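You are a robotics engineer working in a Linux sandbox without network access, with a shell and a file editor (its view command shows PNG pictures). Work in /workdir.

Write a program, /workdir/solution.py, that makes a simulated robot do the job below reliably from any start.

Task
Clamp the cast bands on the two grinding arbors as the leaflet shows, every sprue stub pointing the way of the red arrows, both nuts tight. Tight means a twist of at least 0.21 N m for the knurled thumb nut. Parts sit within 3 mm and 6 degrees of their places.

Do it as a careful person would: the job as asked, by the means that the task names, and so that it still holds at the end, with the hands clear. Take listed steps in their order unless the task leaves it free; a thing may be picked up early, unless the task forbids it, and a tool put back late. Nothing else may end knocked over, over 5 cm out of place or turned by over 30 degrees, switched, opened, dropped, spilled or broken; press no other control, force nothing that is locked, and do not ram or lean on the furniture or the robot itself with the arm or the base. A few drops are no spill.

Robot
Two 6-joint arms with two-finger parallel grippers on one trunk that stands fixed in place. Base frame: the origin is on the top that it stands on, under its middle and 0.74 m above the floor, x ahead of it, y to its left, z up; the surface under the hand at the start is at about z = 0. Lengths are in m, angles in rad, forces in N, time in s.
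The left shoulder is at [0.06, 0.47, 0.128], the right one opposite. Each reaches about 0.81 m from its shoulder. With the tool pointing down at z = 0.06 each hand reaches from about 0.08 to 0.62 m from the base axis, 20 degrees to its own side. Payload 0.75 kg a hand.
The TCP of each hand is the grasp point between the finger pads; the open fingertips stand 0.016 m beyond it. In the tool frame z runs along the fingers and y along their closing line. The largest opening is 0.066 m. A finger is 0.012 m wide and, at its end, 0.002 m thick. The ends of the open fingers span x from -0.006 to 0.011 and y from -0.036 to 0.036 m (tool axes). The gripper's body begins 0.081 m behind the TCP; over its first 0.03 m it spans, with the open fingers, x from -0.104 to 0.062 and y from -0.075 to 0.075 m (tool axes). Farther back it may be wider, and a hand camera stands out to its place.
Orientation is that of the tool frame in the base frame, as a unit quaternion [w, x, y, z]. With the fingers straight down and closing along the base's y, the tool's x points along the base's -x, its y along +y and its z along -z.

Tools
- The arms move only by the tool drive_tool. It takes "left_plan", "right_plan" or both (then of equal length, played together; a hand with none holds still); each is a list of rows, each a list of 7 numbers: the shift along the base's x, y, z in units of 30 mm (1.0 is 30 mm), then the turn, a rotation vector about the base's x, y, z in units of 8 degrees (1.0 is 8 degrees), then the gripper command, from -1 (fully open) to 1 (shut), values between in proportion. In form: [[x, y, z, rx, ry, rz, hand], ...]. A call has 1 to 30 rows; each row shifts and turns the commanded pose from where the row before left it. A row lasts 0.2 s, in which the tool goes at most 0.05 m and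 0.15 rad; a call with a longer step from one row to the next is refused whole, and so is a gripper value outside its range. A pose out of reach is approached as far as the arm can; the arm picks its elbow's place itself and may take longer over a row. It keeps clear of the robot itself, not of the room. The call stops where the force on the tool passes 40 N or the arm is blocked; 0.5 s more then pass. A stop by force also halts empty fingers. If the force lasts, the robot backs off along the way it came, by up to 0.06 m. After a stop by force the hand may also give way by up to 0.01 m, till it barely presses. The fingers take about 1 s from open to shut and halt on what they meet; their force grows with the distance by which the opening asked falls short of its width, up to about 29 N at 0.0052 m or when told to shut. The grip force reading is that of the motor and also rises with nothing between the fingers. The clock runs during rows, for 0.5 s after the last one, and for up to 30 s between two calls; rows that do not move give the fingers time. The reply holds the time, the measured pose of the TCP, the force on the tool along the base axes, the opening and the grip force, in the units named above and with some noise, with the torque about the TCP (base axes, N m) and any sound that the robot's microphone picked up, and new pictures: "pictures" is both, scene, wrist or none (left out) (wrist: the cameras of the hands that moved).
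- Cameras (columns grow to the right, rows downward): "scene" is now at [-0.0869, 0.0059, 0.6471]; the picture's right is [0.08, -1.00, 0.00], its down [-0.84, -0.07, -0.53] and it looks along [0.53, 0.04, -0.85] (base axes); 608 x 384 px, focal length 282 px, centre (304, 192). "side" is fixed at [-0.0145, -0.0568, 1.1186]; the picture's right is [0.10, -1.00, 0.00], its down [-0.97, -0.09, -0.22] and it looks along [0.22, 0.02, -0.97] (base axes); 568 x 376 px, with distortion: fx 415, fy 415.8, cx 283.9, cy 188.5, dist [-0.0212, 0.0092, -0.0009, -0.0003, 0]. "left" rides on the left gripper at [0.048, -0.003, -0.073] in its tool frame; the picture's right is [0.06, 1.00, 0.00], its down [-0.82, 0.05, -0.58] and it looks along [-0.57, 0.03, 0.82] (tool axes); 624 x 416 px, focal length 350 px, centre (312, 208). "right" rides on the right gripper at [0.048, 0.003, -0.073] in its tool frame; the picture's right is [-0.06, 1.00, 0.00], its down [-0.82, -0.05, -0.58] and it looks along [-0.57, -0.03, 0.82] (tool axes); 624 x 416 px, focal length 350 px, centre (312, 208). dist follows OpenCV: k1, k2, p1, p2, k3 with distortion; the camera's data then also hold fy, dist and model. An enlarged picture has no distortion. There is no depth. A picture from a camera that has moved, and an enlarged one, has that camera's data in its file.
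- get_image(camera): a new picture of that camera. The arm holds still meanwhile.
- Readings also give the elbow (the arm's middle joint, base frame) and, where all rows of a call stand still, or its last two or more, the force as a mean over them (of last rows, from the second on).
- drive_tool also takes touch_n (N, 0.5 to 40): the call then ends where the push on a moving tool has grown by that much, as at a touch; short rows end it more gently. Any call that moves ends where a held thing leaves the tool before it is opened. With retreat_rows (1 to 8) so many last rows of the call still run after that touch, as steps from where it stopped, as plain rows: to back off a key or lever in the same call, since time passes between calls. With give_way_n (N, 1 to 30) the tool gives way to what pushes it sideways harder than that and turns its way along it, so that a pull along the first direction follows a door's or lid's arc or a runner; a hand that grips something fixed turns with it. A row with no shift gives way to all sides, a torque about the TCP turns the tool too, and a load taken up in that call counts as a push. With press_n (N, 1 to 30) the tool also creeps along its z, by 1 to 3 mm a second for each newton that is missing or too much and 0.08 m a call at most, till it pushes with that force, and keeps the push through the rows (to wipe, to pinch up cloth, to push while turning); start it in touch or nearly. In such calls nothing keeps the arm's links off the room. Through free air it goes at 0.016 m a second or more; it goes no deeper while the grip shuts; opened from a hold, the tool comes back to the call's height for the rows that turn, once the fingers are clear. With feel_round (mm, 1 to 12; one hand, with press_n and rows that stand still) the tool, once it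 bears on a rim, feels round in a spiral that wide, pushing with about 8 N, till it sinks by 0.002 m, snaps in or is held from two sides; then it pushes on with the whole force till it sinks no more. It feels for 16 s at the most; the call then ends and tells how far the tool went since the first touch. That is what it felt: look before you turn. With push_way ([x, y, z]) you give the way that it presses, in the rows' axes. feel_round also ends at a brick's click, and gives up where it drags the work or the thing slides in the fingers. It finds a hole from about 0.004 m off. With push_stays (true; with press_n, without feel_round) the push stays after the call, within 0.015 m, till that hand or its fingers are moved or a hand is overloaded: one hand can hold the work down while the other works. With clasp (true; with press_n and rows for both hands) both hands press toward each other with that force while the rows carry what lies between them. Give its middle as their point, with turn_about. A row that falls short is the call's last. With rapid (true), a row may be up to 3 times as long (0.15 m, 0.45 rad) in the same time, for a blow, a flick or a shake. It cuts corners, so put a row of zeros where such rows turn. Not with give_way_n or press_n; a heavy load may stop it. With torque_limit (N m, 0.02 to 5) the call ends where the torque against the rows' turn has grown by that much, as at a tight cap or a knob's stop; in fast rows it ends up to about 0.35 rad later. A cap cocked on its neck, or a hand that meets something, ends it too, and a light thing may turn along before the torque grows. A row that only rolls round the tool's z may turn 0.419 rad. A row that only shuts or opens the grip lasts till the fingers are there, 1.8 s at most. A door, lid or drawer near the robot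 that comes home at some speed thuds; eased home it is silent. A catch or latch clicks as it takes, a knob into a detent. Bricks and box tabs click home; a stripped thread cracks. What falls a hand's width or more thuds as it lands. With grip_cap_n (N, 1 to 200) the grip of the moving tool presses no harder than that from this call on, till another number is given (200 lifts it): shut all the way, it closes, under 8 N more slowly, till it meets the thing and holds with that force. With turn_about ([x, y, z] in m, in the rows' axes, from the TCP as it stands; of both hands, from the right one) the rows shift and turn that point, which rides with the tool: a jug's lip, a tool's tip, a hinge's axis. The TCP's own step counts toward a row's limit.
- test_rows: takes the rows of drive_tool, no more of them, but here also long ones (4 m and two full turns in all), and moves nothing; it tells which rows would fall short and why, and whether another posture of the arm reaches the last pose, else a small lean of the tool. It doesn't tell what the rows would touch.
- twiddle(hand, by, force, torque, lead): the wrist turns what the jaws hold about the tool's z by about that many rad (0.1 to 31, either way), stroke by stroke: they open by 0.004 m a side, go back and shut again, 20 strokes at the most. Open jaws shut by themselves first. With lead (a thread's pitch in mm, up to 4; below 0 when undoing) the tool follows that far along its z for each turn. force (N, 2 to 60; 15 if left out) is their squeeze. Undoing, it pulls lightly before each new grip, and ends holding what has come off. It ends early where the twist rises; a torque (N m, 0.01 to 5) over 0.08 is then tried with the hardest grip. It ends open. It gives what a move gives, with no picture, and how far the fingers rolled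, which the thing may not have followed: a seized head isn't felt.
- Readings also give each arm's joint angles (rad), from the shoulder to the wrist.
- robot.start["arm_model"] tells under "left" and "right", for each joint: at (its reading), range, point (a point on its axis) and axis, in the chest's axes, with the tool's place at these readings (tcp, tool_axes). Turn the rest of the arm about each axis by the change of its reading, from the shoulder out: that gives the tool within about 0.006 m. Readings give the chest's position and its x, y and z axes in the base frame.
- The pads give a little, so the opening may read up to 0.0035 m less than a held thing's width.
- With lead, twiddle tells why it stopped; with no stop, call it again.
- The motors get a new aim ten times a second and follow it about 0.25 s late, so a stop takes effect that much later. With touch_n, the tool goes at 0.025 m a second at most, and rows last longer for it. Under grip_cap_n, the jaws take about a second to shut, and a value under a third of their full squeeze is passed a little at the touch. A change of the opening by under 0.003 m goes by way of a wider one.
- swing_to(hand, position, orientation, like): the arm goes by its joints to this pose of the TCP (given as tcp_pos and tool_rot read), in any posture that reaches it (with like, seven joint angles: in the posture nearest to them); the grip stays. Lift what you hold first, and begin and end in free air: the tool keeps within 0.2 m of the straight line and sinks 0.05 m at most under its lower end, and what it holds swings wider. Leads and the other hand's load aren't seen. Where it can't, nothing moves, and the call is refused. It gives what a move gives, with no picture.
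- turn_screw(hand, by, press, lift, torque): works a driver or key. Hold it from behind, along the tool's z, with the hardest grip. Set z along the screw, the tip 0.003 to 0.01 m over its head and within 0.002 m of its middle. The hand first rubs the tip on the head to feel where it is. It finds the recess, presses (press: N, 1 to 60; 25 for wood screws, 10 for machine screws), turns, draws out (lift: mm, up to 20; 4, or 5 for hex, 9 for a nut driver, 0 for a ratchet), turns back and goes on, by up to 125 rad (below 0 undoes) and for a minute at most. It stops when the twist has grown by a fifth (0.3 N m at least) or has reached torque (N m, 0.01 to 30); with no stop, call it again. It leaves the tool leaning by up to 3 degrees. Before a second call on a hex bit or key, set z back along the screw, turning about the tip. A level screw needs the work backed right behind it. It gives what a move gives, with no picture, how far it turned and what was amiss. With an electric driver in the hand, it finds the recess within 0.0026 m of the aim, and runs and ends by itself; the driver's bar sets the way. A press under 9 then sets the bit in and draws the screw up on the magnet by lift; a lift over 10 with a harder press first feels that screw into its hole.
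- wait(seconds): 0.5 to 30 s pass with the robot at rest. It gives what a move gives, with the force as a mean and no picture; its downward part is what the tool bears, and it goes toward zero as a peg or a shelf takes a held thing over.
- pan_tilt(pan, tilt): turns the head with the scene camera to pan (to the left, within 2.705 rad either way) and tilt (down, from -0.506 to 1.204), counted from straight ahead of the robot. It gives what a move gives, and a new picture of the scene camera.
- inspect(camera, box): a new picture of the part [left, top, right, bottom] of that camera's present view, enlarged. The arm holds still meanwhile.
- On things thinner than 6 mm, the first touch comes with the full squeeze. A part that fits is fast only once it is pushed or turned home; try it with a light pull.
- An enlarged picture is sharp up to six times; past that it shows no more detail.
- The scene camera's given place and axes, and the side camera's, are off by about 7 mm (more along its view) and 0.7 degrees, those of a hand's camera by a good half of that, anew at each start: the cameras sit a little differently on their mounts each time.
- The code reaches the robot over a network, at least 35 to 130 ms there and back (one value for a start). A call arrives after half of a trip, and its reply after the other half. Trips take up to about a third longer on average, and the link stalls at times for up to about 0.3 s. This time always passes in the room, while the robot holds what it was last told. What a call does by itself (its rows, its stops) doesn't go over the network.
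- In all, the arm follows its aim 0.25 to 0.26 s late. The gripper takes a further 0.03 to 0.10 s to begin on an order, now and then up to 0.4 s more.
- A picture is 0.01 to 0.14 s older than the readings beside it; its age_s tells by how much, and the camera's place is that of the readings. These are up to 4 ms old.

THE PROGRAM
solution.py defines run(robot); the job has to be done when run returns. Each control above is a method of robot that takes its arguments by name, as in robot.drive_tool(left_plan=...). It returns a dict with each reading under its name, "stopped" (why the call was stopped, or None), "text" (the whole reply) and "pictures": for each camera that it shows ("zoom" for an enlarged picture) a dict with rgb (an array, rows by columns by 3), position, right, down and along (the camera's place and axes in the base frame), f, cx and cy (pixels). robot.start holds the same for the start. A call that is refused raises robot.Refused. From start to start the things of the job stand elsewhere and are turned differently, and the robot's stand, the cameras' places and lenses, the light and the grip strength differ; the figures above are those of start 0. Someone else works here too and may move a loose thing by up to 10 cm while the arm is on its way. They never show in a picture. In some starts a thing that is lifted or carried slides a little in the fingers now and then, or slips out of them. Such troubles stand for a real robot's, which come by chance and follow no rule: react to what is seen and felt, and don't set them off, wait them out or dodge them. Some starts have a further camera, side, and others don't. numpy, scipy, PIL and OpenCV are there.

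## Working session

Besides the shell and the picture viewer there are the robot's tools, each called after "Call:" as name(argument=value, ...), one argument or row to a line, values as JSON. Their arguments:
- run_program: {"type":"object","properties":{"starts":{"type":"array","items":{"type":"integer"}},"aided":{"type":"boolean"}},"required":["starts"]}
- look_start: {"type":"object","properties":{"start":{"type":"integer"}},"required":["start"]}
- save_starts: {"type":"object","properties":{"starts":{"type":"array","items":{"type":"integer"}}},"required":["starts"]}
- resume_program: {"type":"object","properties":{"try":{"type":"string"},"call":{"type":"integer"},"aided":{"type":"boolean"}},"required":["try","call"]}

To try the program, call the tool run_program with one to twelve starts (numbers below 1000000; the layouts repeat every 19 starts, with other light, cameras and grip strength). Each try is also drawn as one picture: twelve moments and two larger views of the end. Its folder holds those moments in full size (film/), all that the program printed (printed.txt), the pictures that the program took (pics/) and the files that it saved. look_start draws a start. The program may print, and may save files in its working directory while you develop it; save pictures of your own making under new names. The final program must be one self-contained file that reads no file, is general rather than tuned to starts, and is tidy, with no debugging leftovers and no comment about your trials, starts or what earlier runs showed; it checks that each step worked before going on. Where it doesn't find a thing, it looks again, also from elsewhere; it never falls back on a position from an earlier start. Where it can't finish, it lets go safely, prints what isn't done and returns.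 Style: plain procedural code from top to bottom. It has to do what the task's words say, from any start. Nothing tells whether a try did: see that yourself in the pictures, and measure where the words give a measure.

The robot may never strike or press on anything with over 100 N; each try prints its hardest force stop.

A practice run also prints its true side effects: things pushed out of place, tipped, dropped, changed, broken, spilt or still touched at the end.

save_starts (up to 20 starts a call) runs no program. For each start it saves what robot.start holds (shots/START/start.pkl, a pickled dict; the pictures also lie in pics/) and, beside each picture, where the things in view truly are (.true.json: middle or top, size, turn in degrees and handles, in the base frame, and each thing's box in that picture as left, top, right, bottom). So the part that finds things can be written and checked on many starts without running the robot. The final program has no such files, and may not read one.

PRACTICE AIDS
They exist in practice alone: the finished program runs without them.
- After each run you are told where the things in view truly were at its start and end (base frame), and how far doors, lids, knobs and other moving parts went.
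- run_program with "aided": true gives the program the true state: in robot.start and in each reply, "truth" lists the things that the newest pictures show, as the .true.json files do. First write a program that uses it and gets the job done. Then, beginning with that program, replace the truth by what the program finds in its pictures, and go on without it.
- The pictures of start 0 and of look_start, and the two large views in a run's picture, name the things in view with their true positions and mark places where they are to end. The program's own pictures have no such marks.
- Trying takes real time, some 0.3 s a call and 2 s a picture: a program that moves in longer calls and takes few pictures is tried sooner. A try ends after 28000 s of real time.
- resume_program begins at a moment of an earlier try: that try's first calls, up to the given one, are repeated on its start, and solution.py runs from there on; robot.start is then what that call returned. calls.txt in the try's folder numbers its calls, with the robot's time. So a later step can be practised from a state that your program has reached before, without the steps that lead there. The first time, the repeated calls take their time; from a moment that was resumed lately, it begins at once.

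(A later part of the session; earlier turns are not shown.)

```bash
cd /workdir && cat src/e_survey.py
```

```text
# ---------------------------------------------------------------- the bench

def park(robot, shop, arm):
    if not arm["parked"]:
        spot = spot_at([0.33, 0.43 * arm["side"]], 0.17 if "aim" in arm else 0.28, 0)
        if "aim" in arm:
            rise(robot, arm)
            travel(robot, shop, arm, spot)
        swing(robot, arm, spot)
        arm["parked"] = True


def find_leaflet(view):
    """The outline that the leaflet covers on the table as this camera sees it, and the ends of its lower edge."""
    points = grid([0.36, 0], (0.26, 0.5), 2 * MM, 0)
    dimmest = sample(view["rgb"], project(view, points)).min(2)
    _, labels, stats, _ = cv2.connectedComponentsWithStats((dimmest > 1.7 * np.median(dimmest[:100])).astype(np.uint8))
    if len(stats) < 2 or stats[1:, cv2.CC_STAT_AREA].max() < 1000:
        return None, None
    paper = points[labels == 1 + stats[1:, cv2.CC_STAT_AREA].argmax()][:, :2].astype(np.float32)
    hull = cv2.approxPolyDP(cv2.convexHull(paper), 5 * MM, True)[:, 0]
    sides = [(a, b) for a, b in zip(hull, np.roll(hull, -1, 0)) if a[0] + b[0] < 2 * hull[:, 0].mean()]
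    return hull, max(sides, key=lambda side: abs(side[0][1] - side[1][1]))


def find_plate(robot, shop):
    """Fixes the plate's pose, and from it the scene camera's error and white balance."""
    for pan in (0, 0.25, -0.25):
        head = view_of(robot.pan_tilt(pan=pan, tilt=1.2)["pictures"]["scene"])
        head["hidden"] = np.zeros(head["rgb"].shape[:2], np.uint8)
        hull = find_leaflet(head)[0]
        if hull is not None:
            cv2.fillPoly(head["hidden"], [np.round(project(head, np.c_[hull, np.zeros(len(hull))])).astype(np.int32)], 255)
        plate = plate_match(head, [0.25, 0], (0.25, 0.3), 2 * MM, np.arange(-40, 41, 5) * DEGREE)
        close = view_of(enlarged(robot, "scene", head, plate[:3, 3], 5))
        plate = plate_match(close, plate[:3, 3], (0.08, 0.1), MM, heading(plate[:, 0]) + np.arange(-6, 7, 2) * DEGREE)
        outline = plate_outline(carried(np.linalg.inv(plate), close["pose"][:3, 3]))
        step, _, support = track(close, outline, plate, variances(0.01, 0.015, 0.012, 0.03), (4, 3, 2, 1.5, 1, 1))
        #T tr('plate',nudged(plate,step)[:3,3],support); keep('plate',view=close,head=head['rgb'].astype(np.uint8))
        if support > 0.55:
            seen = nudged(plate, step)
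            shop["plate"] = level([*seen[:2, 3], 0], heading(seen[:, 0]))
            shop["arbors"] = carried(shop["plate"], ARBORS)
            shop["correction"], shop["gains"] = shop["plate"] @ np.linalg.inv(seen), white_balance(close, seen)
            return
    raise RuntimeError("the plate with the arbors was not found")


def scene_view(shop, picture):
    view = view_of(picture, shop["gains"])
    return dict(view, pose=shop["correction"] @ view["pose"])


def could_lie_at(shop, view, kind, place):
    """False for the robot, for drawings on the leaflet and for whatever is on an arbor."""
    sight = np.array([at_height(view, place, z) for z in np.arange(0.02, 0.105, 0.005)])
    margin = 25 * MM if kind.endswith("collar") else 5 * MM
    return (min(apart(sight, arbor).min() for arbor in shop["arbors"]) > 0.016 and apart(place, [0, 0]) > 0.06 and place[0] > -0.08
            and all(apart(place, arm["shoulder"]) > 0.115 for arm in shop["arms"])
            and (shop["paper"] is None or cv2.pointPolygonTest(shop["paper"], tuple(map(float, place[:2])), True) < -margin))


def sightings(shop, view, middle, half):
    """The parts still needed that seem to lie in this stretch of the picture."""
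    found = []
    for kind in sorted(set(shop["needed"])):
        image, step = likeness(view, kind, 0.6), 2 * MM if kind == "bar" else MM
        points = grid(middle, np.add(half, 0.07 if kind == "bar" else 0.016), step, levels_of(kind)[0])
        yaws = np.arange(0, 180, 5) * DEGREE
        if kind == "bar":
            scores = bar_scores(view, image, points, step, yaws)
        else:
            scores = np.array([round_scores(view, image, kind, points, step), 0.8 * blob_scores(view, image, kind, points, step)])
        score = scores.max(0)
        for row, column in np.argwhere((score > 0.2) & (score == ndimage.maximum_filter(score, 25))):
            place = points[row, column]
            if could_lie_at(shop, view, kind, place + [0, 0, SHAPES[kind][2]]):
                found.append(dict(kind=kind, pose=level(place, yaws[scores[:, row, column].argmax()]), score=score[row, column]))
    return found


def misses_near(shop, kind, place, hands=HANDS):
    return sum(other == kind and hand in hands and apart(place, where) < 0.012 for other, where, hand in shop["misses"])


def take_stock(shop, found):
    """Keeps the best sighting at each place, and no more of a kind than are needed. Places tried in vain count less."""
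    shop["parts"] = []
    for part in found:
        part["misses"] = misses_near(shop, part["kind"], part["pose"][:3, 3])
        part["worth"] = part["score"] * 0.6 ** part["misses"]
    for part in sorted(found, key=lambda part: -part["worth"]):
        kind, place = part["kind"], part["pose"][:3, 3]
        if (part["misses"] < 4 and sum(other["kind"] == kind for other in shop["parts"]) < shop["needed"].count(kind)
                and all(apart(place, other["pose"][:3, 3]) > 0.018 for other in shop["parts"])):
            shop["parts"].append(part)
    #T tr('stock',*['%s(%d,%d)%.2f'%(p['kind'][:5],*(p['pose'][:2,3]*1000),p['score']) for p in sorted(shop['parts'],key=lambda p:p['kind'])])


def low_things(shop, view):
    """Points on the boards and whatever else covers the table, leaving out the fixture and what it hides."""
    points, table = grid([0.2, 0], (0.3, 0.46), 3 * MM, 0), likeness(view, "table", 0.6)
    covered = np.all([sample(table, project(view, points + [0, 0, z])) < 0.25 for z in (0, PLATE_TOP)], 0)
    for z in np.arange(0, 0.1, 0.004):
        local = carried(np.linalg.inv(shop["plate"]), at_height(view, points, z))
        covered &= np.any(np.abs(local[..., :2]) > (np.abs(RIM[0]) + 2 * MM if z < PLATE_TOP else [0.016, 0.063]), -1)
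    return points[ndimage.binary_opening(covered, np.ones((2, 2)))] + [0, 0, PLATE_TOP]


def survey(robot, shop):
    """With both arms out of the way, maps the loose parts and the free table from the head's camera."""
    for arm in shop["arms"]:
        park(robot, shop, arm)
    if "plate" not in shop:
        find_plate(robot, shop)
    head = scene_view(shop, picture_of(robot, "scene"))
    shop["paper"], shop["paper edge"] = find_leaflet(head)
    found = []
    for x, power in ((0.36, 3.0), (0.07, 2.4)):
        for y in (0.28, 0, -0.28):
            view = scene_view(shop, enlarged(robot, "scene", head, np.array([x, y, 0]), power))
            found += sightings(shop, view, (x, y), (0.17, 0.18))
            #T keep('tile',view=view,middle=(x,y))
    take_stock(shop, found)
    shop["clutter"] = low_things(shop, head)
    #T keep('shop',shop={k:v for k,v in shop.items() if k!='arms'},view=head)


# ---------------------------------------------------------------- room to move

def column(place, radius, low, high):
    return np.vstack([arc([*place[:2], z], radius, count=10)[:, :3] for z in np.linspace(low, high, int((high - low) / 0.012) + 2)])


def obstacles(shop, spare=(np.inf, np.inf), radius=0.0):
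    """Points on all that the hand must not touch, less what stands at one place and the clutter within a radius of it."""
    points = [shop["clutter"][apart(shop["clutter"], spare) > radius], column([0, 0], 0.052, 0.02, 0.02)]
    points += [column([0.005 - 0.18 * z, 0], 0.026, z, z) for z in np.arange(0.02, 0.4, 0.02)]
    points += [carried(shop["plate"], [(x, y, PLATE_TOP) for x in np.linspace(*RIM[:2, 0], 15) for y in np.linspace(*RIM[1:3, 1], 29)])]
    things = [(arbor, 0.014, PLATE_TOP, CONE_TOP) for arbor in shop["arbors"]]
    things += [(arbor, 0.008, CONE_TOP, STUD_TOP) for arbor in shop["arbors"]]
    things += [(place, 0.011, POST_TOP, POST_TOP) for place in shop["posts"]]
    if "bar" not in shop["needed"]:
        things += [(place, 0.013, CONE_TOP, CONE_TOP + 0.008) for place in np.linspace(*shop["arbors"], 7)]
    for part in shop["parts"]:
        outer, _, height, _, _ = SHAPES[part["kind"]]
        top = part["pose"][2, 3] + height
        things += [(carried(part["pose"], [x, 0, 0]), outer, top - 0.006, top)
                   for x in (np.linspace(-0.048, 0.048, 9) if part["kind"] == "bar" else [0])]
    points += [column(*thing) for thing in things if apart(thing[0], spare) > 0.012]
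    if shop["paper"] is not None:
        edge = line([*shop["paper edge"][0], 0], [*shop["paper edge"][1], 0], 30, 0)[:, :3]
        points += [edge + [0.3 * z, 0, z] for z in np.arange(0, 0.26, 0.015)]
    return np.vstack(points)


def room(arm, points, spot, opening):
    """How far the hand at this spot stays from the points; -1 if the arm cannot be there, nor near it high up."""
    wanted, spot, axes = spot, within_reach(arm, spot), tool_at(spot)[:3, :3]
    way = spot[:3] - WRIST * axes[:, 2] - arm["shoulder"]
    if (apart(spot, wanted) > max(0, 0.5 * spot[2] - 0.022) or apart(way, [0, 0]) < 0.12
            or abs(spot[3] - heading(way)) > arm["range"][5, 1] - 0.1):
        return -1.0
    near = points[(apart(points, spot) < 0.16 + 0.2 * abs(spot[4])) & (points[:, 2] > spot[2] - 2 * MM)] - spot[:3]
    x, y, z = (near @ axes * [1, 1, -1]).T[..., None]
    widths = HAND[:, 2] + opening / 2 * (np.arange(len(HAND)) < 3)
    outside = [np.maximum(HAND[:, 0] - x, x - HAND[:, 1]), np.abs(y) - widths, np.maximum(HAND[:, 3] - z, z - HAND[:, 4])]
    return np.linalg.norm(np.maximum(outside, 0), axis=0).min(initial=0.04)


def yaws_like(yaw):
    return np.add.outer(wrapped(yaw), 2 * np.pi * np.array([-1, 0, 1])).ravel()


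def best_yaw(arm, points, place, opening, yaws, near):
    """Of these yaws, the one nearest to a given one that leaves the hand enough room."""
    return max(yaws, key=lambda yaw: min(room(arm, points, np.r_[place, yaw, 0], opening), 0.015) - 0.001 * abs(yaw - near))


def rise(robot, arm):
    """Goes straight up to the height for travel. A leaning hand rights itself only there."""
    spot = spot_of(arm)
    if abs(spot[4]) > 0.1:
        glide(robot, arm, over(spot, max(spot[2], TRAVEL - MM)), 0.02)
    if spot[2] < TRAVEL - 0.008 or abs(spot[4]) > 0.1:
        glide(robot, arm, over(spot), 0.02)


def travel(robot, shop, arm, goal):
    """Goes over the studs to the goal, by the clearest of a few ways. A held part is not carried over an arbor."""
    start, points = spot_of(arm), obstacles(shop)
    points = points[points[:, 2] > TRAVEL - 0.012]
    ways = [[goal], [np.r_[start[:3], goal[3:]], goal], [np.r_[goal[:3], start[3:]], goal]]
    for x in (-0.09, -0.045, 0.045, 0.09):
        for y in (0.06, 0.2):
            before, after = (spot_at(carried(shop["plate"], [x, y * arm["side"], 0]), TRAVEL, end[3]) for end in (start, goal))
            ways += [[before, goal], [after, goal], [before, after, goal]]
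    best, best_merit = None, -np.inf
    for way in ways:
        legs = [(a, b, max(apart(a, b) / 0.03, abs(b[3] - a[3]) / 0.125)) for a, b in zip([start] + way, way)]
        merit = -0.0001 * sum(rows + 4 for _, _, rows in legs)
        if merit + 0.02 <= best_merit:
            continue
        spots = np.vstack([way_between(arm, a, b, int(1.5 * rows) + 1) for a, b, rows in legs])
        clear = min(0.02, *(room(arm, points, spot, arm["opening"]) for spot in spots))
        if arm["opening"] == 0:
            clear = min(clear, max(0.008, min(apart(spots, arbor).min() for arbor in shop["arbors"]) - 0.008))
        if merit + clear > best_merit:
            best, best_merit = way, merit + clear
    #T tr('travel',len(best),best_merit)
    for spot in best:
        glide(robot, arm, spot)


def bring_in(robot, shop, arm):
    """Makes this the only arm over the bench."""
    for other in shop["arms"]:
        if other is not arm:
            park(robot, shop, other)
    arm["parked"] = False


def search(robot, shop):
    """Looks over the bench with both hands' cameras, for what is hidden from the head's."""
    found, points = list(shop["parts"]), obstacles(shop)
    x, y = shop["plate"][:2, 3]
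    for arm in shop["arms"]:
        bring_in(robot, shop, arm)
        for place, yaw in (([x, y + 0.05 * arm["side"]], 0), ([x, y + 0.05 * arm["side"]], -2.6), ([0.36, 0.2 * arm["side"]], 0),
                           ([0.3, 0.38 * arm["side"]], 0), ([0.12, 0.2 * arm["side"]], 0), ([-0.02, 0.22 * arm["side"]], -0.5)):
            yaw = best_yaw(arm, points, [*place, TRAVEL], arm["opening"], ALL_YAWS, yaw * arm["side"])
            if room(arm, points, spot_at(place, TRAVEL, yaw), arm["opening"]) > 0.01:
                travel(robot, shop, arm, spot_at(place, TRAVEL, yaw))
                view = hand_view(arm, picture_of(robot, arm["hand"]))
                found += sightings(shop, view, place, (0.16, 0.16))
                #T keep('search',view=view)
    take_stock(shop, found)


def calibrate(robot, shop, arm):
    """Learns the arm's errors and its camera's place from views of the plate and of its own fingers."""
    plate, points, pictures = shop["plate"], obstacles(shop), []
    for views in CHECKING_VIEWS:
        for x, y, z, yaw in views:
            spot = spot_at(carried(plate, [x, y * arm["side"], 0]), z, heading(plate[:, 0]) + arm["side"] * yaw * DEGREE)
            away = np.array([0.2, 0.47 * arm["side"]]) - spot[:2]
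            while room(arm, points, spot, OPEN) < 0.015 and apart(spot, plate[:3, 3]) < 0.15:
                spot[:2] += 0.01 * away / np.linalg.norm(away)
            if room(arm, points, spot, OPEN) >= 0.015:
                travel(robot, shop, arm, spot)
                pictures.append(picture_of(robot, arm["hand"]))
        good = learn_errors(arm, pictures, plate) if pictures else []
        #T e=arm['errors'];tr('cal',len(good),len(pictures),np.degrees(e[:6]),e[6],e[7:13]*1000,np.degrees(e[13:]))
        if len(good) >= 6:
            break
    #T keep('cal0',arm=dict(arm),pictures=pictures,plate=plate)
    if len(good) < 3:
        raise RuntimeError(f"the {arm['hand']} hand's camera could not be checked against the plate")
    arm["gains"] = np.median([white_balance(hand_view(arm, picture), plate) for picture in good], 0)
```

```bash
cd /workdir && sed -n 1,330p src/f_task.py
```

```text
# ---------------------------------------------------------------- planning a grip

ALL_YAWS = np.arange(-270, 271, 10) * DEGREE


def opening_for(kind):
    return 2 * SHAPES[kind][0] + 12 * MM


def kept_above(spot, floor):
    """The spot, raised if need be so that the fingertips stay over the floor."""
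    return over(spot, max(spot[2], floor + 0.7 * MM + FINGER[1, 0] * max(0, -np.sin(spot[4]))))


def grip_spot(kind, pose, yaw, lean=0.0):
    """Where the fingertips grip the part. The pads' middle is a little off the wrist's axis; a nut goes on the axis."""
    off, depth = (0, 4.5 * MM) if kind == "nut" else (3 * MM, 2.5 * MM * (1 + np.sin(tilt_of(pose))))
    place = middle_of(kind, pose) + tool_at([0, 0, 0, yaw, lean])[:3, :3] @ [-off, 0, depth]
    return kept_above(np.r_[place, yaw, lean], foot_of(kind, pose))


def can_work_at(arm, place, z=TRAVEL):
    return np.linalg.norm([*place[:2], z + WRIST] - arm["shoulder"]) < REACH - 0.004


def obstacles_round(shop, kind, pose):
    """What could be in the way of the fingers at a part that lies so."""
    points = obstacles(shop, middle_of(kind, pose), 0.075 if kind == "bar" else SHAPES[kind][0] + 0.008)
    return points[points[:, 2] > foot_of(kind, pose) + 4 * MM]


def room_to_grip(shop, arm, kind, pose):
    """A function of yaw and lean that tells how much room the hand has on its way down to the part."""
    points = obstacles_round(shop, kind, pose)

    @lru_cache(None)
    def clearance(yaw, lean=0.0):
        spot = grip_spot(kind, pose, yaw, lean)
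        return min(room(arm, points, one, opening_for(kind)) for one in (spot, over(spot, 0.06), over(spot)))
    return clearance


def failures_near(shop, pose, yaw):
    return sum(apart(spot, pose[:3, 3]) < 0.015 and abs(wrapped(spot[3] - yaw)) < 0.4 for spot in shop["bad grips"])


def plan_carry(robot, shop, arm, kind, pose, target, aligned):
    """How to take the part and put it at the target with most room for the upright hand, or None."""
    ends = pose, target
    rooms, tested = [room_to_grip(shop, arm, kind, end) for end in ends], {}
    stub = kind in BANDS and lies_flat(kind, pose)
    offsets = np.array([0, 180] if kind == "bar" else range(0, 360, 10)) * DEGREE
    now, plans = spot_of(arm)[3], []
    for offset in offsets[np.abs(np.sin(offsets)) < 0.8] if stub else offsets:
        turns = heading(target[:, 0]) + offset + np.array([0, np.pi] if kind == "bar" else [0])
        for take in yaws_like(heading(pose[:, 0]) + offset):
            bother = abs(take - now) + 10 * (stub * np.sin(offset) ** 2 + failures_near(shop, pose, take))
            for put in yaws_like(turns) if aligned else ALL_YAWS:
                clear, effort = min(rooms[0](take), rooms[1](put)), bother + abs(put - take) + abs(put)
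                if clear > 2 * MM:
                    plans.append((min(clear, 0.015) + 0.1 * min(rooms[1](put), 0.015) - 0.0005 * effort, take, put))
    for merit, *yaws in sorted(plans, reverse=True):
        for end, yaw in enumerate(yaws):
            if (end, yaw) not in tested:
                tested[end, yaw] = can_come_to(robot, arm, grip_spot(kind, ends[end], yaw))
            if not tested[end, yaw]:
                break
        else:
            #T tr('plan',np.degrees(yaws),merit,rooms[0](yaws[0]),rooms[1](yaws[1]))
            return dict(take=(yaws[0], 0), target=target, put=(yaws[1], 0))
    return None


def free_place(shop, kind, arms):
    """A level pose on the bare table, with room round it, that these arms reach."""
    points = obstacles(shop)
    points = points[points[:, 2] < 0.13]
    margins = np.where(points[:, 2] > 0.04, 0.03, 0)
    places = [p for p in grid([0.2, 0], (0.14, 0.16), 0.008, 0).reshape(-1, 3) if all(can_work_at(arm, p) for arm in arms)]
    poses = [level(p, yaw) for p in places for yaw in ((0, np.pi / 2) if kind == "bar" else (0,))]
    body = np.c_[np.linspace(-0.05, 0.05, 5), np.zeros((5, 2))] if kind == "bar" else np.zeros((1, 3))
    gaps = [min(0.06, *((apart(points, p) - margins).min() for p in carried(pose, body)))
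            - 0.01 * apart(pose[:3, 3], shop["plate"][:3, 3]) for pose in poses]
    #T tr('free',poses[np.argmax(gaps)][:3,3]*1000,max(gaps))
    if max(gaps) < 0.02:
        raise RuntimeError(f"there is no free place to set the {kind} down")
    return poses[np.argmax(gaps)]


def leaning_place(robot, shop, arm, lean):
    """A spot just over the bare table at which the hand has room to lean so."""
    points, now, options = obstacles(shop), spot_of(arm), []
    for place in grid([0.22, 0.14 * arm["side"]], (0.18, 0.28), 0.02, 0).reshape(-1, 3):
        gap = apart(points, place).min()
        if gap > 0.035 and can_work_at(arm, place) and apart(place, arm["shoulder"]) > 0.22:
            for spot in (spot_at(place, 0.004, yaw, lean) for yaw in ALL_YAWS[::3]):
                clear = min(room(arm, points, one, OPEN) for one in (spot, over(spot)))
                effort = apart(place, now) + apart(place, shop["plate"][:3, 3]) + 0.05 * abs(spot[3] - now[3])
                if clear > 8 * MM:
                    options.append((min(clear, 0.018) + 0.2 * min(gap, 0.06) - 0.005 * effort, spot))
    for merit, spot in sorted(options, key=lambda option: -option[0]):
        if can_come_to(robot, arm, spot):
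            #T tr('leaning place',spot*[1000,1000,1000,57.3,57.3],merit,len(options))
            return spot
    raise RuntimeError("there is no free place to right a fallen part")


def plan_righting(robot, shop, arm, kind, pose):
    """How to grip a fallen part across its level diameter and set it down in the open, nearer upright, or None.

    The hand leans to take a nut that lies on its head, and where there is no room for it upright.
    """
    tilt, way = tilt_of(pose), heading(pose[:, 2])
    on_head, clearance, now = tilt > 115 * DEGREE, room_to_grip(shop, arm, kind, pose), spot_of(arm)[3]
    yaws = ALL_YAWS if np.sin(tilt) < 0.25 else yaws_like(way + np.add.outer([0, np.pi], np.array([0, -12, 12]) * DEGREE))
    options = []
    for yaw in yaws:
        turn = -np.sign(np.cos(yaw - way)) * tilt if tilt > FALLEN else 0
        on_stub = kind in BANDS and lies_flat(kind, pose) and abs(np.sin(yaw - heading(pose[:, 0]))) > 0.8
        effort = abs(yaw - now) + 10 * failures_near(shop, pose, yaw) + 20 * abs(np.sin(yaw - way) * np.sin(tilt))
        for lean in () if on_stub else (0, *LEANS, *np.array([-24, -12, 12, 24]) * DEGREE):
            turning_over = on_head and lean == LEANS[int(turn < 0)]
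            merit = min(clearance(yaw, lean), 0.012) + turning_over - 0.02 * abs(lean) - 0.0005 * effort
            if clearance(yaw, lean) > 0.5 * MM + 8 * MM * abs(lean):
                options.append((merit, yaw, lean, lean if on_head and not turning_over else np.clip(lean + turn, *LEANS)))
    for merit, yaw, lean, put_lean in sorted(options, reverse=True):
        if can_come_to(robot, arm, grip_spot(kind, pose, yaw, lean)):
            spot = leaning_place(robot, shop, arm, put_lean)
            #T tr('righting',np.degrees([yaw,lean,put_lean]),merit,clearance(yaw,lean))
            return dict(take=(yaw, lean), target=level([*spot[:2], 0]), put=(spot[3], put_lean))
    return None


def plan_move(robot, shop, arm, kind, pose, goal):
    """The next move of the part: to its goal if one grip can do that, else to the table. None if no grip will do."""
    if (kind == "bar" and tilt_of(pose) > 2 * FALLEN) or sum(apart(spot, pose[:3, 3]) < 0.012 for spot in shop["bad grips"]) > 3:
        return None
    plan = None
    if lies_flat(kind, pose) and can_work_at(arm, goal[:3, 3]):
        plan = plan_carry(robot, shop, arm, kind, pose, goal, kind in BANDS or kind == "bar")
    if plan is None and (kind == "bar" or tilt_of(pose) < FALLEN):
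        plan = plan_carry(robot, shop, arm, kind, pose, free_place(shop, kind, shop["arms"]), kind == "bar")
    return plan_righting(robot, shop, arm, kind, pose) if plan is None and kind != "bar" else plan


# ---------------------------------------------------------------- taking and setting down

def look_at(robot, arm, kind, pose, reach):
    width = 2 * reach + (0.1 if kind == "bar" else 0.036)
    return locate(close_view(robot, arm, middle_of(kind, pose), width), kind, pose, reach)


def find_from_above(robot, shop, arm, kind, pose):
    """Looks for the part near this pose from over it, and if need be once more from another side."""
    yaws = yaws_like(heading(pose[:, 0]) + np.array([0, np.pi])) if kind == "bar" else ALL_YAWS
    points = obstacles(shop)
    for attempt in range(2):
        yaw = best_yaw(arm, points[points[:, 2] > 0.04], np.r_[pose[:2, 3], 0.04], opening_for(kind), yaws, spot_of(arm)[3])
        if room(arm, points, spot_at(pose[:, 3], TRAVEL, yaw), arm["opening"]) < 3 * MM:
            break
        travel(robot, shop, arm, spot_at(pose[:, 3], TRAVEL, yaw))
        seen = look_at(robot, arm, kind, pose, 0.028)
        if seen is not None:
            return seen
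        yaws = yaws[np.abs(wrapped(yaws - yaw)) > 1.5]
    return None


def approach(robot, shop, arm, kind, pose, goal):
    """Brings the open hand close over the part and looks again, planning anew if it lies otherwise than it seemed.

    Gives the part's pose, or None if it is not there, and the plan, or None if it cannot be gripped.
    """
    for attempt in range(3):
        plan = plan_move(robot, shop, arm, kind, pose, goal)
        if plan is None:
            return pose, None
        spot = grip_spot(kind, pose, *plan["take"])
        if abs(spot[3] - spot_of(arm)[3]) > 0.05 or attempt > 0:
            rise(robot, arm)
            travel(robot, shop, arm, over(spot))
        arm["opening"] = opening_for(kind)
        if spot[4]:
            glide(robot, arm, over(spot, TRAVEL - MM))
        glide(robot, arm, over(spot, max(top_of(kind, pose), max(levels_of(kind)) + SHAPES[kind][2]) + 0.014), 0.02)
        before, pose = pose, look_at(robot, arm, kind, pose, 0.009 if lies_flat(kind, pose) else 0.014)
        if pose is None:
            break
        agreement = pose[:3, 2] @ before[:3, 2]
        same_attitude = (agreement if kind == "nut" else abs(agreement)) > np.cos(12 * DEGREE)
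        if attempt == 2 or (same_attitude and abs(foot_of(kind, pose) - foot_of(kind, before)) < 7 * MM):
            if (kind in BANDS and lies_flat(kind, pose) and lies_flat(kind, before)) or kind == "bar":
                plan["take"] = plan["take"][0] + wrapped(2 * (heading(pose[:, 0]) - heading(before[:, 0]))) / 2, plan["take"][1]
            if plan["target"] is not goal or tilt_of(pose) < FALLEN:
                return pose, plan
    return pose, None


def holding(arm, kind):
    return arm["opening"] == 0 and arm["gap"] > 2 * SHAPES[kind][0] - 3.3 * MM


def close_on(robot, arm, kind, pose, yaw, lean=0.0):
    """Comes down round the part and grips it. Gives its pose in the tool's frame, or None."""
    spot = grip_spot(kind, pose, yaw, lean)
    left = settle(robot, arm, over(spot, top_of(kind, pose) + 0.002), 0.008, 2.5 * MM, 2.5 * MM)
    if np.abs(left[:3]).max() < 5 * MM:
        left = settle(robot, arm, spot, 0.004, 1.5 * MM, 0.9 * MM)
    if np.abs(left[:3]).max() > (3 if lies_flat(kind, pose) else 5) * MM:
        return None
    held = np.linalg.inv(true_tool(arm, arm["joints"], arm["errors"])) @ pose
    held[1, 3] -= middle_of(kind, held)[1]
    set_opening(robot, arm, 0)
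    widest = 2 * SHAPES[kind][0] + (1.3 if lies_flat(kind, pose) else 6 if kind in BANDS else 2.5) * MM
    return held if holding(arm, kind) and arm["gap"] < widest else None


def take(robot, arm, kind, pose, yaw, lean):
    """Grips and lifts the part. Gives its pose in the tool's frame, or None."""
    held = close_on(robot, arm, kind, pose, yaw, lean)
    if held is not None:
        glide(robot, arm, spot_of(arm) + [0, 0, 0.016, 0, 0], 0.005, free=False)
        rise(robot, arm)
    return held if holding(arm, kind) else None


def ways_to_shove(shop, arm, kind, pose):
    """Strokes of the shut fingers, from behind the part or from within its bore, that bring it to more room. Best first."""
    middle, top, points = middle_of(kind, pose), top_of(kind, pose), obstacles_round(shop, kind, pose)
    body, options = carried(pose, np.vstack(pieces_of(kind))) - middle, []
    for angle in heading(pose[:, 0]) + (np.array([-90, 90]) if kind == "bar" else np.arange(0, 360, 20)) * DEGREE:
        way = np.array([np.cos(angle), np.sin(angle), 0])
        gaps = [apart(points, middle + length * way).min() for length in np.linspace(0, 0.036, 4)]
        if min(gaps) < min(gaps[0] - 2 * MM, SHAPES[kind][0]):
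            continue
        starts = [((body @ way).min() - 0.009, yaw) for yaw in yaws_like(angle + np.array([-1, 1]) * np.pi / 2)]
        if lies_flat(kind, pose) and kind not in ("bar", "nut"):
            starts += [(0, yaw) for yaw in ALL_YAWS[::3]]
        for (back, yaw), depth, lean in product(starts, (min(7 * MM, 0.7 * np.ptp(body[:, 2])), 3 * MM), (0, -0.4, 0.4)):
            tip = middle + 3 * MM * np.array([np.cos(yaw), np.sin(yaw), 0])
            ends = [kept_above(spot_at(tip + length * way, top - depth, yaw, lean), 0) for length in (back, 0.025)]
            clear = min(room(arm, points, spot, 0) for spot in (*ends, sum(ends) / 2, *map(over, ends)))
            if clear > 0.5 * MM:
                merit = min(clear, 0.006) + depth + 0.3 * min(gaps[-1], 0.035)
                options.append((merit - 0.02 * abs(lean) - 0.004 * failures_near(shop, pose, yaw), ends))
    return [ends for _, ends in sorted(options, key=lambda option: -option[0])]


def shove(robot, shop, arm, kind, pose):
    """Pushes a part that cannot be gripped as it lies toward the open table."""
    for start, end in ways_to_shove(shop, arm, kind, pose):
        if can_come_to(robot, arm, start) and can_come_to(robot, arm, end):
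            #T tr('SHOVE',start*[1000,1000,1000,57.3,57.3],end*[1000,1000,1000,57.3,57.3])
            rise(robot, arm)
            arm["opening"] = MM
            travel(robot, shop, arm, over(start))
            glide(robot, arm, over(start, TRAVEL - MM))
            settle(robot, arm, over(start, top_of(kind, pose) + 0.01), 0.015, 1.5 * MM, 2 * MM)
            if np.abs(settle(robot, arm, start, 0.004, 2 * MM, MM)[:3]).max() < 4 * MM:
                glide(robot, arm, end, 0.004, free=False)
            rise(robot, arm)
            shop["bad grips"].append(spot_at(pose[:3, 3], 0, start[3]))
            set_opening(robot, arm, opening_for(kind))
            return


def seen_in_hand(robot, arm, kind, held):
    """The held part's pose in the tool's frame as the hand's camera sees it now."""
    expected = true_tool(arm, arm["joints"], arm["errors"]) @ held
    view = close_view(robot, arm, expected[:3, 3] + [0, 0, SHAPES[kind][2] / 2], 0.11 if kind == "bar" else 0.055)
    image, expected = likeness(view, kind, 1.0), view["tool"] @ held
    axes = np.kron(np.eye(2), view["tool"][:3, :3])
    fits = []
    matched = expected if kind == "bar" else match_part(view, image, kind, expected, 0.009)[0]
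    first = fit_freely if kind == "nut" else fit_part
    for fit, start, slide, tilt in ((first, expected, 0.8 * MM, 0.02), (fit_freely, matched, 3 * MM, 0.2)):
        spread = axes @ np.diag(np.array([slide, 0.5 * MM, slide, 0.01, tilt, 0.02]) ** 2) @ axes.T
        fits.append(fit(view, image, kind, start, spread))
    pose, support = fits[0] if fits[0][1] > fits[1][1] - 0.08 else fits[1]
    if support < 0.5:
        pose = expected
    if kind in BANDS:
        turned, clarity = along_stub(view, image, kind, pose)
        pose = turned if clarity > 0.25 else pose
    #T new=np.linalg.inv(view['tool'])@pose;tr('held',new[:3,3]*1000,'change',np.round(difference(new,held)*[1000,1000,1000,57.3,57.3,57.3],1),[round(f[1],2) for f in fits]);keep('held',view=view,kind=kind,T=pose,held=held)
    return np.linalg.inv(view["tool"]) @ pose


def spot_for(held, goal, yaw, z, lean=0.0):
    """The spot at which the middle of the held part's underside is over the goal at height z."""
    return np.r_[[*goal[:2, 3], z] - (tool_at([0, 0, 0, yaw, lean]) @ held)[:3, 3], yaw, lean]


def let_go(robot, arm, kind):
    set_opening(robot, arm, opening_for(kind))
    rise(robot, arm)


def set_down(robot, shop, arm, kind, held, target, yaw, lean=0.0):
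    """Puts the held part on the table and notes where it is."""
    hanging = tool_at([0, 0, 0, yaw, lean]) @ held
    spot = kept_above(spot_for(held, target, yaw, hanging[2, 3] - foot_of(kind, hanging) + 0.001, lean), 0)
    travel(robot, shop, arm, over(spot))
    for rest, pace in ((0.02, 0.02), (0, 0.004)):
        if holding(arm, kind):
            glide(robot, arm, over(spot, spot[2] + rest), pace, free=rest > 0)
    if holding(arm, kind):
        pose = true_tool(arm, arm["joints"], arm["errors"]) @ held
        place = [*middle_of(kind, pose)[:2], 0]
        shop["parts"].append(dict(kind=kind, pose=level(place, heading(pose[:, 0])), score=2, worth=2, misses=0))
    let_go(robot, arm, kind)


def put_aside(robot, shop, arm, kind, held):
    target = free_place(shop, kind, [arm])
    yaws = yaws_like(heading(target[:, 0]) + np.array([0, np.pi])) if kind == "bar" else ALL_YAWS
    yaw = best_yaw(arm, obstacles(shop), target[:3, 3], opening_for(kind), yaws, spot_of(arm)[3])
    set_down(robot, shop, arm, kind, held, target, yaw)


# ---------------------------------------------------------------- stacking

def as_felt(arm, goal):
    """The goal, shifted as far as the arbors have been pushing this hand aside."""
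    return nudged(goal, np.r_[sum(arm["offsets"], np.zeros(2)) / (len(arm["offsets"]) + 1), np.zeros(4)])


def lower(robot, arm, kind, held, aim, yaw):
    """Lowers the held part from over the studs to the aim, giving way to what guides it. False if it sticks."""
    if kind in ("bar", "nut"):
```

```bash
cd /workdir && sed -n 331,620p src/f_task.py
```

```text
        settle(robot, arm, spot_for(held, aim, yaw, STUD_TOP + 0.006), 0.004, 1.5 * MM, 2 * MM)
        settle(robot, arm, spot_for(held, aim, yaw, STUD_TOP + 0.002), 0.003, 0.8 * MM, 1.5 * MM)
        stages = [(STUD_TOP - 0.005, 0.002), (aim[2, 3] + 0.001, 0.003)]
    else:
        stages = [(CONE_TOP + 0.002, 0.006), (max(SHANK_TOP - 0.007, aim[2, 3] + 0.002), 0.004), (aim[2, 3] + 0.002, 0.006)]
    for z, pace in stages:
        for again in (False, True):
            if not holding(arm, kind):
                return False
            left = glide(robot, arm, spot_for(held, aim, yaw, z), pace, free=False)
            if z - left[2] < CONE_TOP - 0.003 and kind not in ("bar", "nut"):
                aim = nudged(aim, np.r_[-left[:2] * min(1, max(0, 1 - MM / np.linalg.norm(left[:2]))), np.zeros(4)])
            if left[2] < -(3 * MM if again or z - left[2] > STUD_TOP - 0.002 else 0.01):
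                return False
            if left[2] > -1.8 * MM and abs(left[3]) < DEGREE:
                break
    return holding(arm, kind)


def put_on(robot, shop, arm, kind, held, goal, yaw):
    """Puts the held part over its arbor, or the bar over both. Gives its pose in the hand and whether it got down."""
    points = obstacles(shop)
    square = level(goal[:3, 3], heading(shop["plate"][:, 0]))
    beside = [spot_at(carried(square, [x, 0, 0]), TRAVEL, yaw) for x in (-0.035, 0.035)]
    travel(robot, shop, arm, max(beside, key=lambda spot: min(0.015, room(arm, points, spot, 0.03)) - 0.01 * apart(spot, spot_of(arm))))
    for x, y in PROBES if kind in ("bar", "nut") else PROBES[:3]:
        if not holding(arm, kind):
            break
        held = seen_in_hand(robot, arm, kind, held)
        hanging = tool_at([0, 0, 0, yaw, 0]) @ held
        if tilt_of(hanging) > (4 if kind == "bar" else 8) * DEGREE:
            break
        if kind in BANDS or kind == "bar":
            period = 2 * np.pi if kind in BANDS else np.pi
            yaw += (heading(goal[:, 0]) - heading(hanging[:, 0]) + period / 2) % period - period / 2
        aim = nudged(as_felt(arm, goal), np.array([x, y, 0, 0, 0, 0]))
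        settle(robot, arm, spot_for(held, aim, yaw, STUD_TOP + 0.012), 0.015, 2 * MM, 4 * MM)
        if lower(robot, arm, kind, held, aim, yaw):
            if kind not in ("bar", "nut"):
                arm["offsets"].append((spot_of(arm) - spot_for(held, goal, yaw, 0))[:2])
                #T tr('offset',arm['offsets'][-1]*1000)
            return held, True
        #T tr('JAM' if holding(arm,kind) else 'LOST')
        if holding(arm, kind):
            glide(robot, arm, over(spot_of(arm), spot_for(held, aim, yaw, STUD_TOP + 0.012)[2]), 0.008, free=False)
    return held, False


def seen_on_arbor(robot, shop, arm, kind, goal, wary=False):
    """Looks at the seat from the side of the arrows. Gives the pose of the part there, or None."""
    outer, bore, height, _, _ = SHAPES[kind]
    facing, ring = heading(shop["plate"][:, 0]), kind not in ("bar", "nut")
    place = carried(level(goal[:3, 3], facing), [0 if kind == "bar" else -0.03, 0, 0])[:2]
    travel(robot, shop, arm, spot_at(place, TRAVEL, spot_of(arm)[3] if kind == "bar" else facing))
    view = close_view(robot, arm, goal[:3, 3] + [0, 0, height / 2], 0.12 if kind == "bar" else 0.05)
    image, spread = likeness(view, kind, 1.0), variances(0.8 * MM, 1.0 * MM, 0.01, 0.01)
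    starts = [nudged(goal, np.array([x, y, 0, 0, 0, 0]) * MM) for x, y in product((0, -1.2, 1.2), repeat=2)]
    pose, support = max((fit_part(view, image, kind, start, spread, ring) for start in starts), key=lambda fit: fit[1])
    face = arc([0, 0, height], (outer + bore) / 2, heading(carried(np.linalg.inv(pose), view["pose"][:3, 3])), 1.0)
    pixels = project(view, carried(pose, face[:, :3]))[None]
    tint = sample(image, pixels).mean()
    pose, clarity = along_stub(view, image, kind, pose) if kind in BANDS else (pose, 1)
    #T tr('placed',np.round(difference(pose,goal)*[1000,1000,1000,57.3,57.3,57.3],1),'sup',support,'tint',tint,'stub',clarity);keep('placed',view=view,kind=kind,T=pose,goal=goal)
    band_on_top = kind in SPACERS and max(sample(likeness(view, band, 1.0), pixels).mean() for band in BANDS) > 0.12
    if wary and ring and (support < 0.75 or band_on_top):
        return None
    there = np.abs(difference(pose, goal)[:3]).max() < 4 * MM and support > 0.5 and tint > 0.2 and clarity > 0.1
    return pose if there else None


def turn_band(robot, shop, arm, kind, pose, goal):
    """Turns a band on its arbor till the stub points along the arrow."""
    goal = as_felt(arm, goal)
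    pose = level(goal[:3, 3], heading(pose[:, 0]))
    plan = plan_carry(robot, shop, arm, kind, pose, goal, True)
    if plan is None:
        raise RuntimeError(f"there is no room to turn the {kind} on its arbor")
    yaws = plan["take"][0], plan["put"][0]
    arm["opening"] = opening_for(kind)
    travel(robot, shop, arm, over(grip_spot(kind, pose, yaws[0])))
    held = close_on(robot, arm, kind, pose, yaws[0])
    if held is not None:
        for yaw in np.linspace(*yaws, int(abs(yaws[1] - yaws[0]) / 0.6) + 2)[1:]:
            glide(robot, arm, spot_for(held, goal, yaw, goal[2, 3] + 0.001), free=False)
    let_go(robot, arm, kind)


def twist_after(robot, arm, angle):
    """Turns the wrist clockwise by a small step. Gives the torque against it, the joint's friction included."""
    return roll(robot, arm, -angle, 0.1)[arm["hand"] + "_ft_torque"][2]


def wring(robot, arm):
    """Grips the seated nut and turns on in small steps till it is firm or the fingers slip. Gives the hardest twist."""
    friction = np.median([twist_after(robot, arm, 2 * DEGREE) for _ in range(3)])
    set_opening(robot, arm, 0)
    twists = [0]
    while holding(arm, "nut") and len(twists) < 13 and max(twists) < FIRM and twists[-1] > max(twists) - 0.1:
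        twists.append(twist_after(robot, arm, 2 * DEGREE) - friction)
    #T tr('wring',friction,np.round(twists,2))
    return max(twists)


def screw_down(robot, shop, arm, goal, turned):
    """Runs the nut down its stud in long strokes of the wrist, then tightens it. Gives the twist reached.

    The last strokes are slow and short enough for one call, so that the stop on torque cannot miss the seat.
    """
    points = obstacles(shop, goal[:3, 3], 0.016)
    grip = np.r_[as_felt(arm, goal)[:2, 3], THREAD_START]
    clear = np.array([room(arm, points, np.r_[grip, yaw, 0], opening_for("nut")) > 0.012 for yaw in ALL_YAWS])
    runs = ndimage.label(clear)[0]
    span = ALL_YAWS[runs == np.bincount(runs, clear).argmax()]
    #T tr('span',span[0],span[-1]);keep('state',arm=dict(arm),shop=dict(shop,arms=[dict(a) for a in shop['arms']]),goal=goal,n=robot.n)
    twists, seated = [0], False
    while turned < 2.3 * FREE_RUN and len(twists) < 7:
        start = spot_of(arm)[3]
        if seated:
            twists.append(wring(robot, arm))
            if max(twists) >= FIRM or sum(twist > TIGHT + 0.02 for twist in twists) >= 2:
                break
            seated = max(twists[-2:]) > 0.08 or len(twists) % 2 == 0
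        else:
            set_opening(robot, arm, 0)
            if not holding(arm, "nut"):
                break
            angle = max(0.3, start - span[0])
            angle, rate = (angle, 0.4) if turned + angle < FREE_RUN else (min(angle, 4.1), 0.14)
            seated = bool(roll(robot, arm, -angle, rate, angle / (2 * np.pi) * PITCH, torque_limit=0.12)["stopped"])
            turned += max(0.5, start - spot_of(arm)[3])
            #T tr('stroke',spot_of(arm)*[1000,1000,1000,57.3,57.3],turned/6.283)
        set_opening(robot, arm, opening_for("nut"))
        if apart(spot_of(arm), grip) > 4 * MM:
            rise(robot, arm)
            settle(robot, arm, spot_at(grip, TRAVEL, spot_of(arm)[3]), 0.008, 1.5 * MM, 3 * MM)
        if not seated or spot_of(arm)[3] < span[0] + 0.6:
            roll(robot, arm, span[-1] - spot_of(arm)[3], 0.44)
        if np.abs(spot_of(arm)[:3] - grip).max() > (0.7 if seated else 1.2) * MM:
            settle(robot, arm, np.r_[grip, spot_of(arm)[3], 0], 0.003, (0.9 if seated else 1.5) * MM, 1.5 * MM)
    return max(twists)


def finish_nut(robot, shop, arm, stop, goal):
    """Screws down the nut that is on the stud, gripping it anew if need be. False if it turns out not to be there."""
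    for attempt in range(3):
        if not holding(arm, "nut"):
            spot = spot_at(as_felt(arm, goal)[:3, 3], THREAD_START, spot_of(arm)[3])
            settle(robot, arm, over(spot), 0.02, 1.5 * MM, 3 * MM)
            settle(robot, arm, spot, 0.004, 1.5 * MM, 1.5 * MM)
        twist = screw_down(robot, shop, arm, goal, FREE_RUN if attempt else 0)
        let_go(robot, arm, "nut")
        down = seen_on_arbor(robot, shop, arm, "nut", goal) is not None
        if down and twist >= TIGHT:
            print(f"nut tightened to {twist:.2f} N m")
            return True
        if not down and twist == 0 and seen_on_arbor(robot, shop, arm, "nut", stop) is None:
            return False
    raise RuntimeError(f"a nut is not down on the bar and tight (twist {twist:.2f} N m)")


def finish_band(robot, shop, arm, kind, seen, goal):
    for attempt in range(4):
        if seen is not None and abs(difference(seen, goal)[5]) < (3 if attempt < 2 else 5) * DEGREE:
            return
        if seen is not None:
            turn_band(robot, shop, arm, kind, seen, goal)
        seen = seen_on_arbor(robot, shop, arm, kind, goal)
    raise RuntimeError(f"the stub of a {kind} does not point along the arrow")


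def take_off_cone(robot, shop, arm, kind, goal, yaw):
    """Feels from two sides for a ring that hangs at the top of the arbor. Gives its pose in the hand, or None."""
    pose = level([*as_felt(arm, goal)[:2, 3], SHANK_TOP - 3 * MM])
    clearance = room_to_grip(shop, arm, kind, pose)
    for side in (yaw, max(yaw - 1.2, yaw + 1.2, key=clearance)):
        if clearance(side) > 2 * MM:
            travel(robot, shop, arm, over(grip_spot(kind, pose, side)))
            held = take(robot, arm, kind, pose, side, 0)
            #T tr('CONE',held is not None,arm['gap'])
            if held is not None:
                return seen_in_hand(robot, arm, kind, held)
            let_go(robot, arm, kind)
    return None


def mount(robot, shop, arm, kind, held, goal, yaw):
    """Puts the held part in its place and checks it there. False if it has to be picked up anew."""
    stop = frame([*goal[:2, 3], THREAD_START], goal[:3, :3]) if kind == "nut" else goal
    held, down = put_on(robot, shop, arm, kind, held, stop, yaw)
    seen = stop if down and kind == "nut" else None
    if seen is None and (down or not holding(arm, kind)):
        over_it = apart(spot_of(arm), goal[:3, 3]) < 0.045
        let_go(robot, arm, kind)
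        seen = seen_on_arbor(robot, shop, arm, kind, stop, wary=not down) if over_it else None
        if seen is None and over_it and kind not in ("bar", "nut"):
            held = take_off_cone(robot, shop, arm, kind, goal, yaw)
            seen = seen_on_arbor(robot, shop, arm, kind, stop, wary=not down) if held is None else None
    if seen is not None and kind in BANDS:
        finish_band(robot, shop, arm, kind, seen, goal)
    if seen is not None and (kind != "nut" or finish_nut(robot, shop, arm, stop, goal)):
        return True
    if holding(arm, kind):
        put_aside(robot, shop, arm, kind, held)
    else:
        survey(robot, shop)
    return False


def next_part(robot, shop, kind):
    """The best known part of this kind. Without one at an untried place, the head looks again, then the hands."""
    for look in (None, survey, search):
        if look:
            look(robot, shop)
        known = [part for part in shop["parts"] if part["kind"] == kind and (look is search or not part["misses"])]
        if known:
            part = max(known, key=lambda part: part["worth"])
            shop["parts"] = [other for other in shop["parts"] if other is not part]
            return part["pose"]
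    raise RuntimeError(f"no {kind} was found")


def fit_one(robot, shop, kind, goal):
    """Brings one part of this kind to its goal, by way of the table if it has fallen or one grip cannot do it."""
    for attempt in range(20):
        pose = next_part(robot, shop, kind)
        place = pose[:3, 3]
        arm = max(shop["arms"], key=lambda arm: (
            can_work_at(arm, place, 0.02), -misses_near(shop, kind, place, [arm["hand"]]), can_work_at(arm, goal[:3, 3]),
            -max(apart(arm["shoulder"], place), apart(arm["shoulder"], goal[:3, 3]))))
        #T tr('=====',kind,arm['hand'],place,'attempt',attempt)
        bring_in(robot, shop, arm)
        pose = find_from_above(robot, shop, arm, kind, pose)
        pose, plan = (None, None) if pose is None else approach(robot, shop, arm, kind, pose, goal)
        if plan is None:
            if pose is not None and (misses_near(shop, kind, place) or not lies_flat(kind, pose)):
                shove(robot, shop, arm, kind, pose)
            shop["misses"].append((kind, place, arm["hand"]))
            survey(robot, shop)
            continue
        if lies_flat(kind, pose) and abs(pose[2, 3] - POST_TOP) < 4 * MM:
            shop["posts"].append(pose[:3, 3])
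        held = take(robot, arm, kind, pose, *plan["take"])
        if held is None:
            shop["bad grips"].append(grip_spot(kind, pose, *plan["take"]))
            let_go(robot, arm, kind)
            survey(robot, shop)
        elif plan["target"] is not goal:
            set_down(robot, shop, arm, kind, held, plan["target"], *plan["put"])
        elif mount(robot, shop, arm, kind, held, goal, plan["put"][0]):
            return
    raise RuntimeError(f"the {kind} could not be put on")


def assemble(robot, shop):
    survey(robot, shop)
    for arm in shop["arms"]:
        bring_in(robot, shop, arm)
        calibrate(robot, shop, arm)
    z = SEAT
    for step in STEPS:
        for kind, arbor in zip(step, ARBORS if len(step) == 2 else [ARBORS.mean(0)]):
            fit_one(robot, shop, kind, shop["plate"] @ level(arbor + [0, 0, z], np.pi / 2 if kind == "bar" else np.pi))
            shop["needed"].remove(kind)
        z += SHAPES[step[0]][2]


def run(robot):
    shop = {"arms": [new_arm(robot.start, hand) for hand in HANDS], "needed": [kind for step in STEPS for kind in step],
            "misses": [], "bad grips": [], "posts": []}
    try:
        assemble(robot, shop)
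    except (RuntimeError, robot.Refused) as trouble:
        #T tr(traceback.format_exc())
        print(f"Stopped: {trouble}. Not done: {', '.join(shop['needed'])}.")
    for arm in shop["arms"]:
        if arm["opening"] == 0:
            set_opening(robot, arm, arm["gap"] + 12 * MM)
        park(robot, shop, arm)
```

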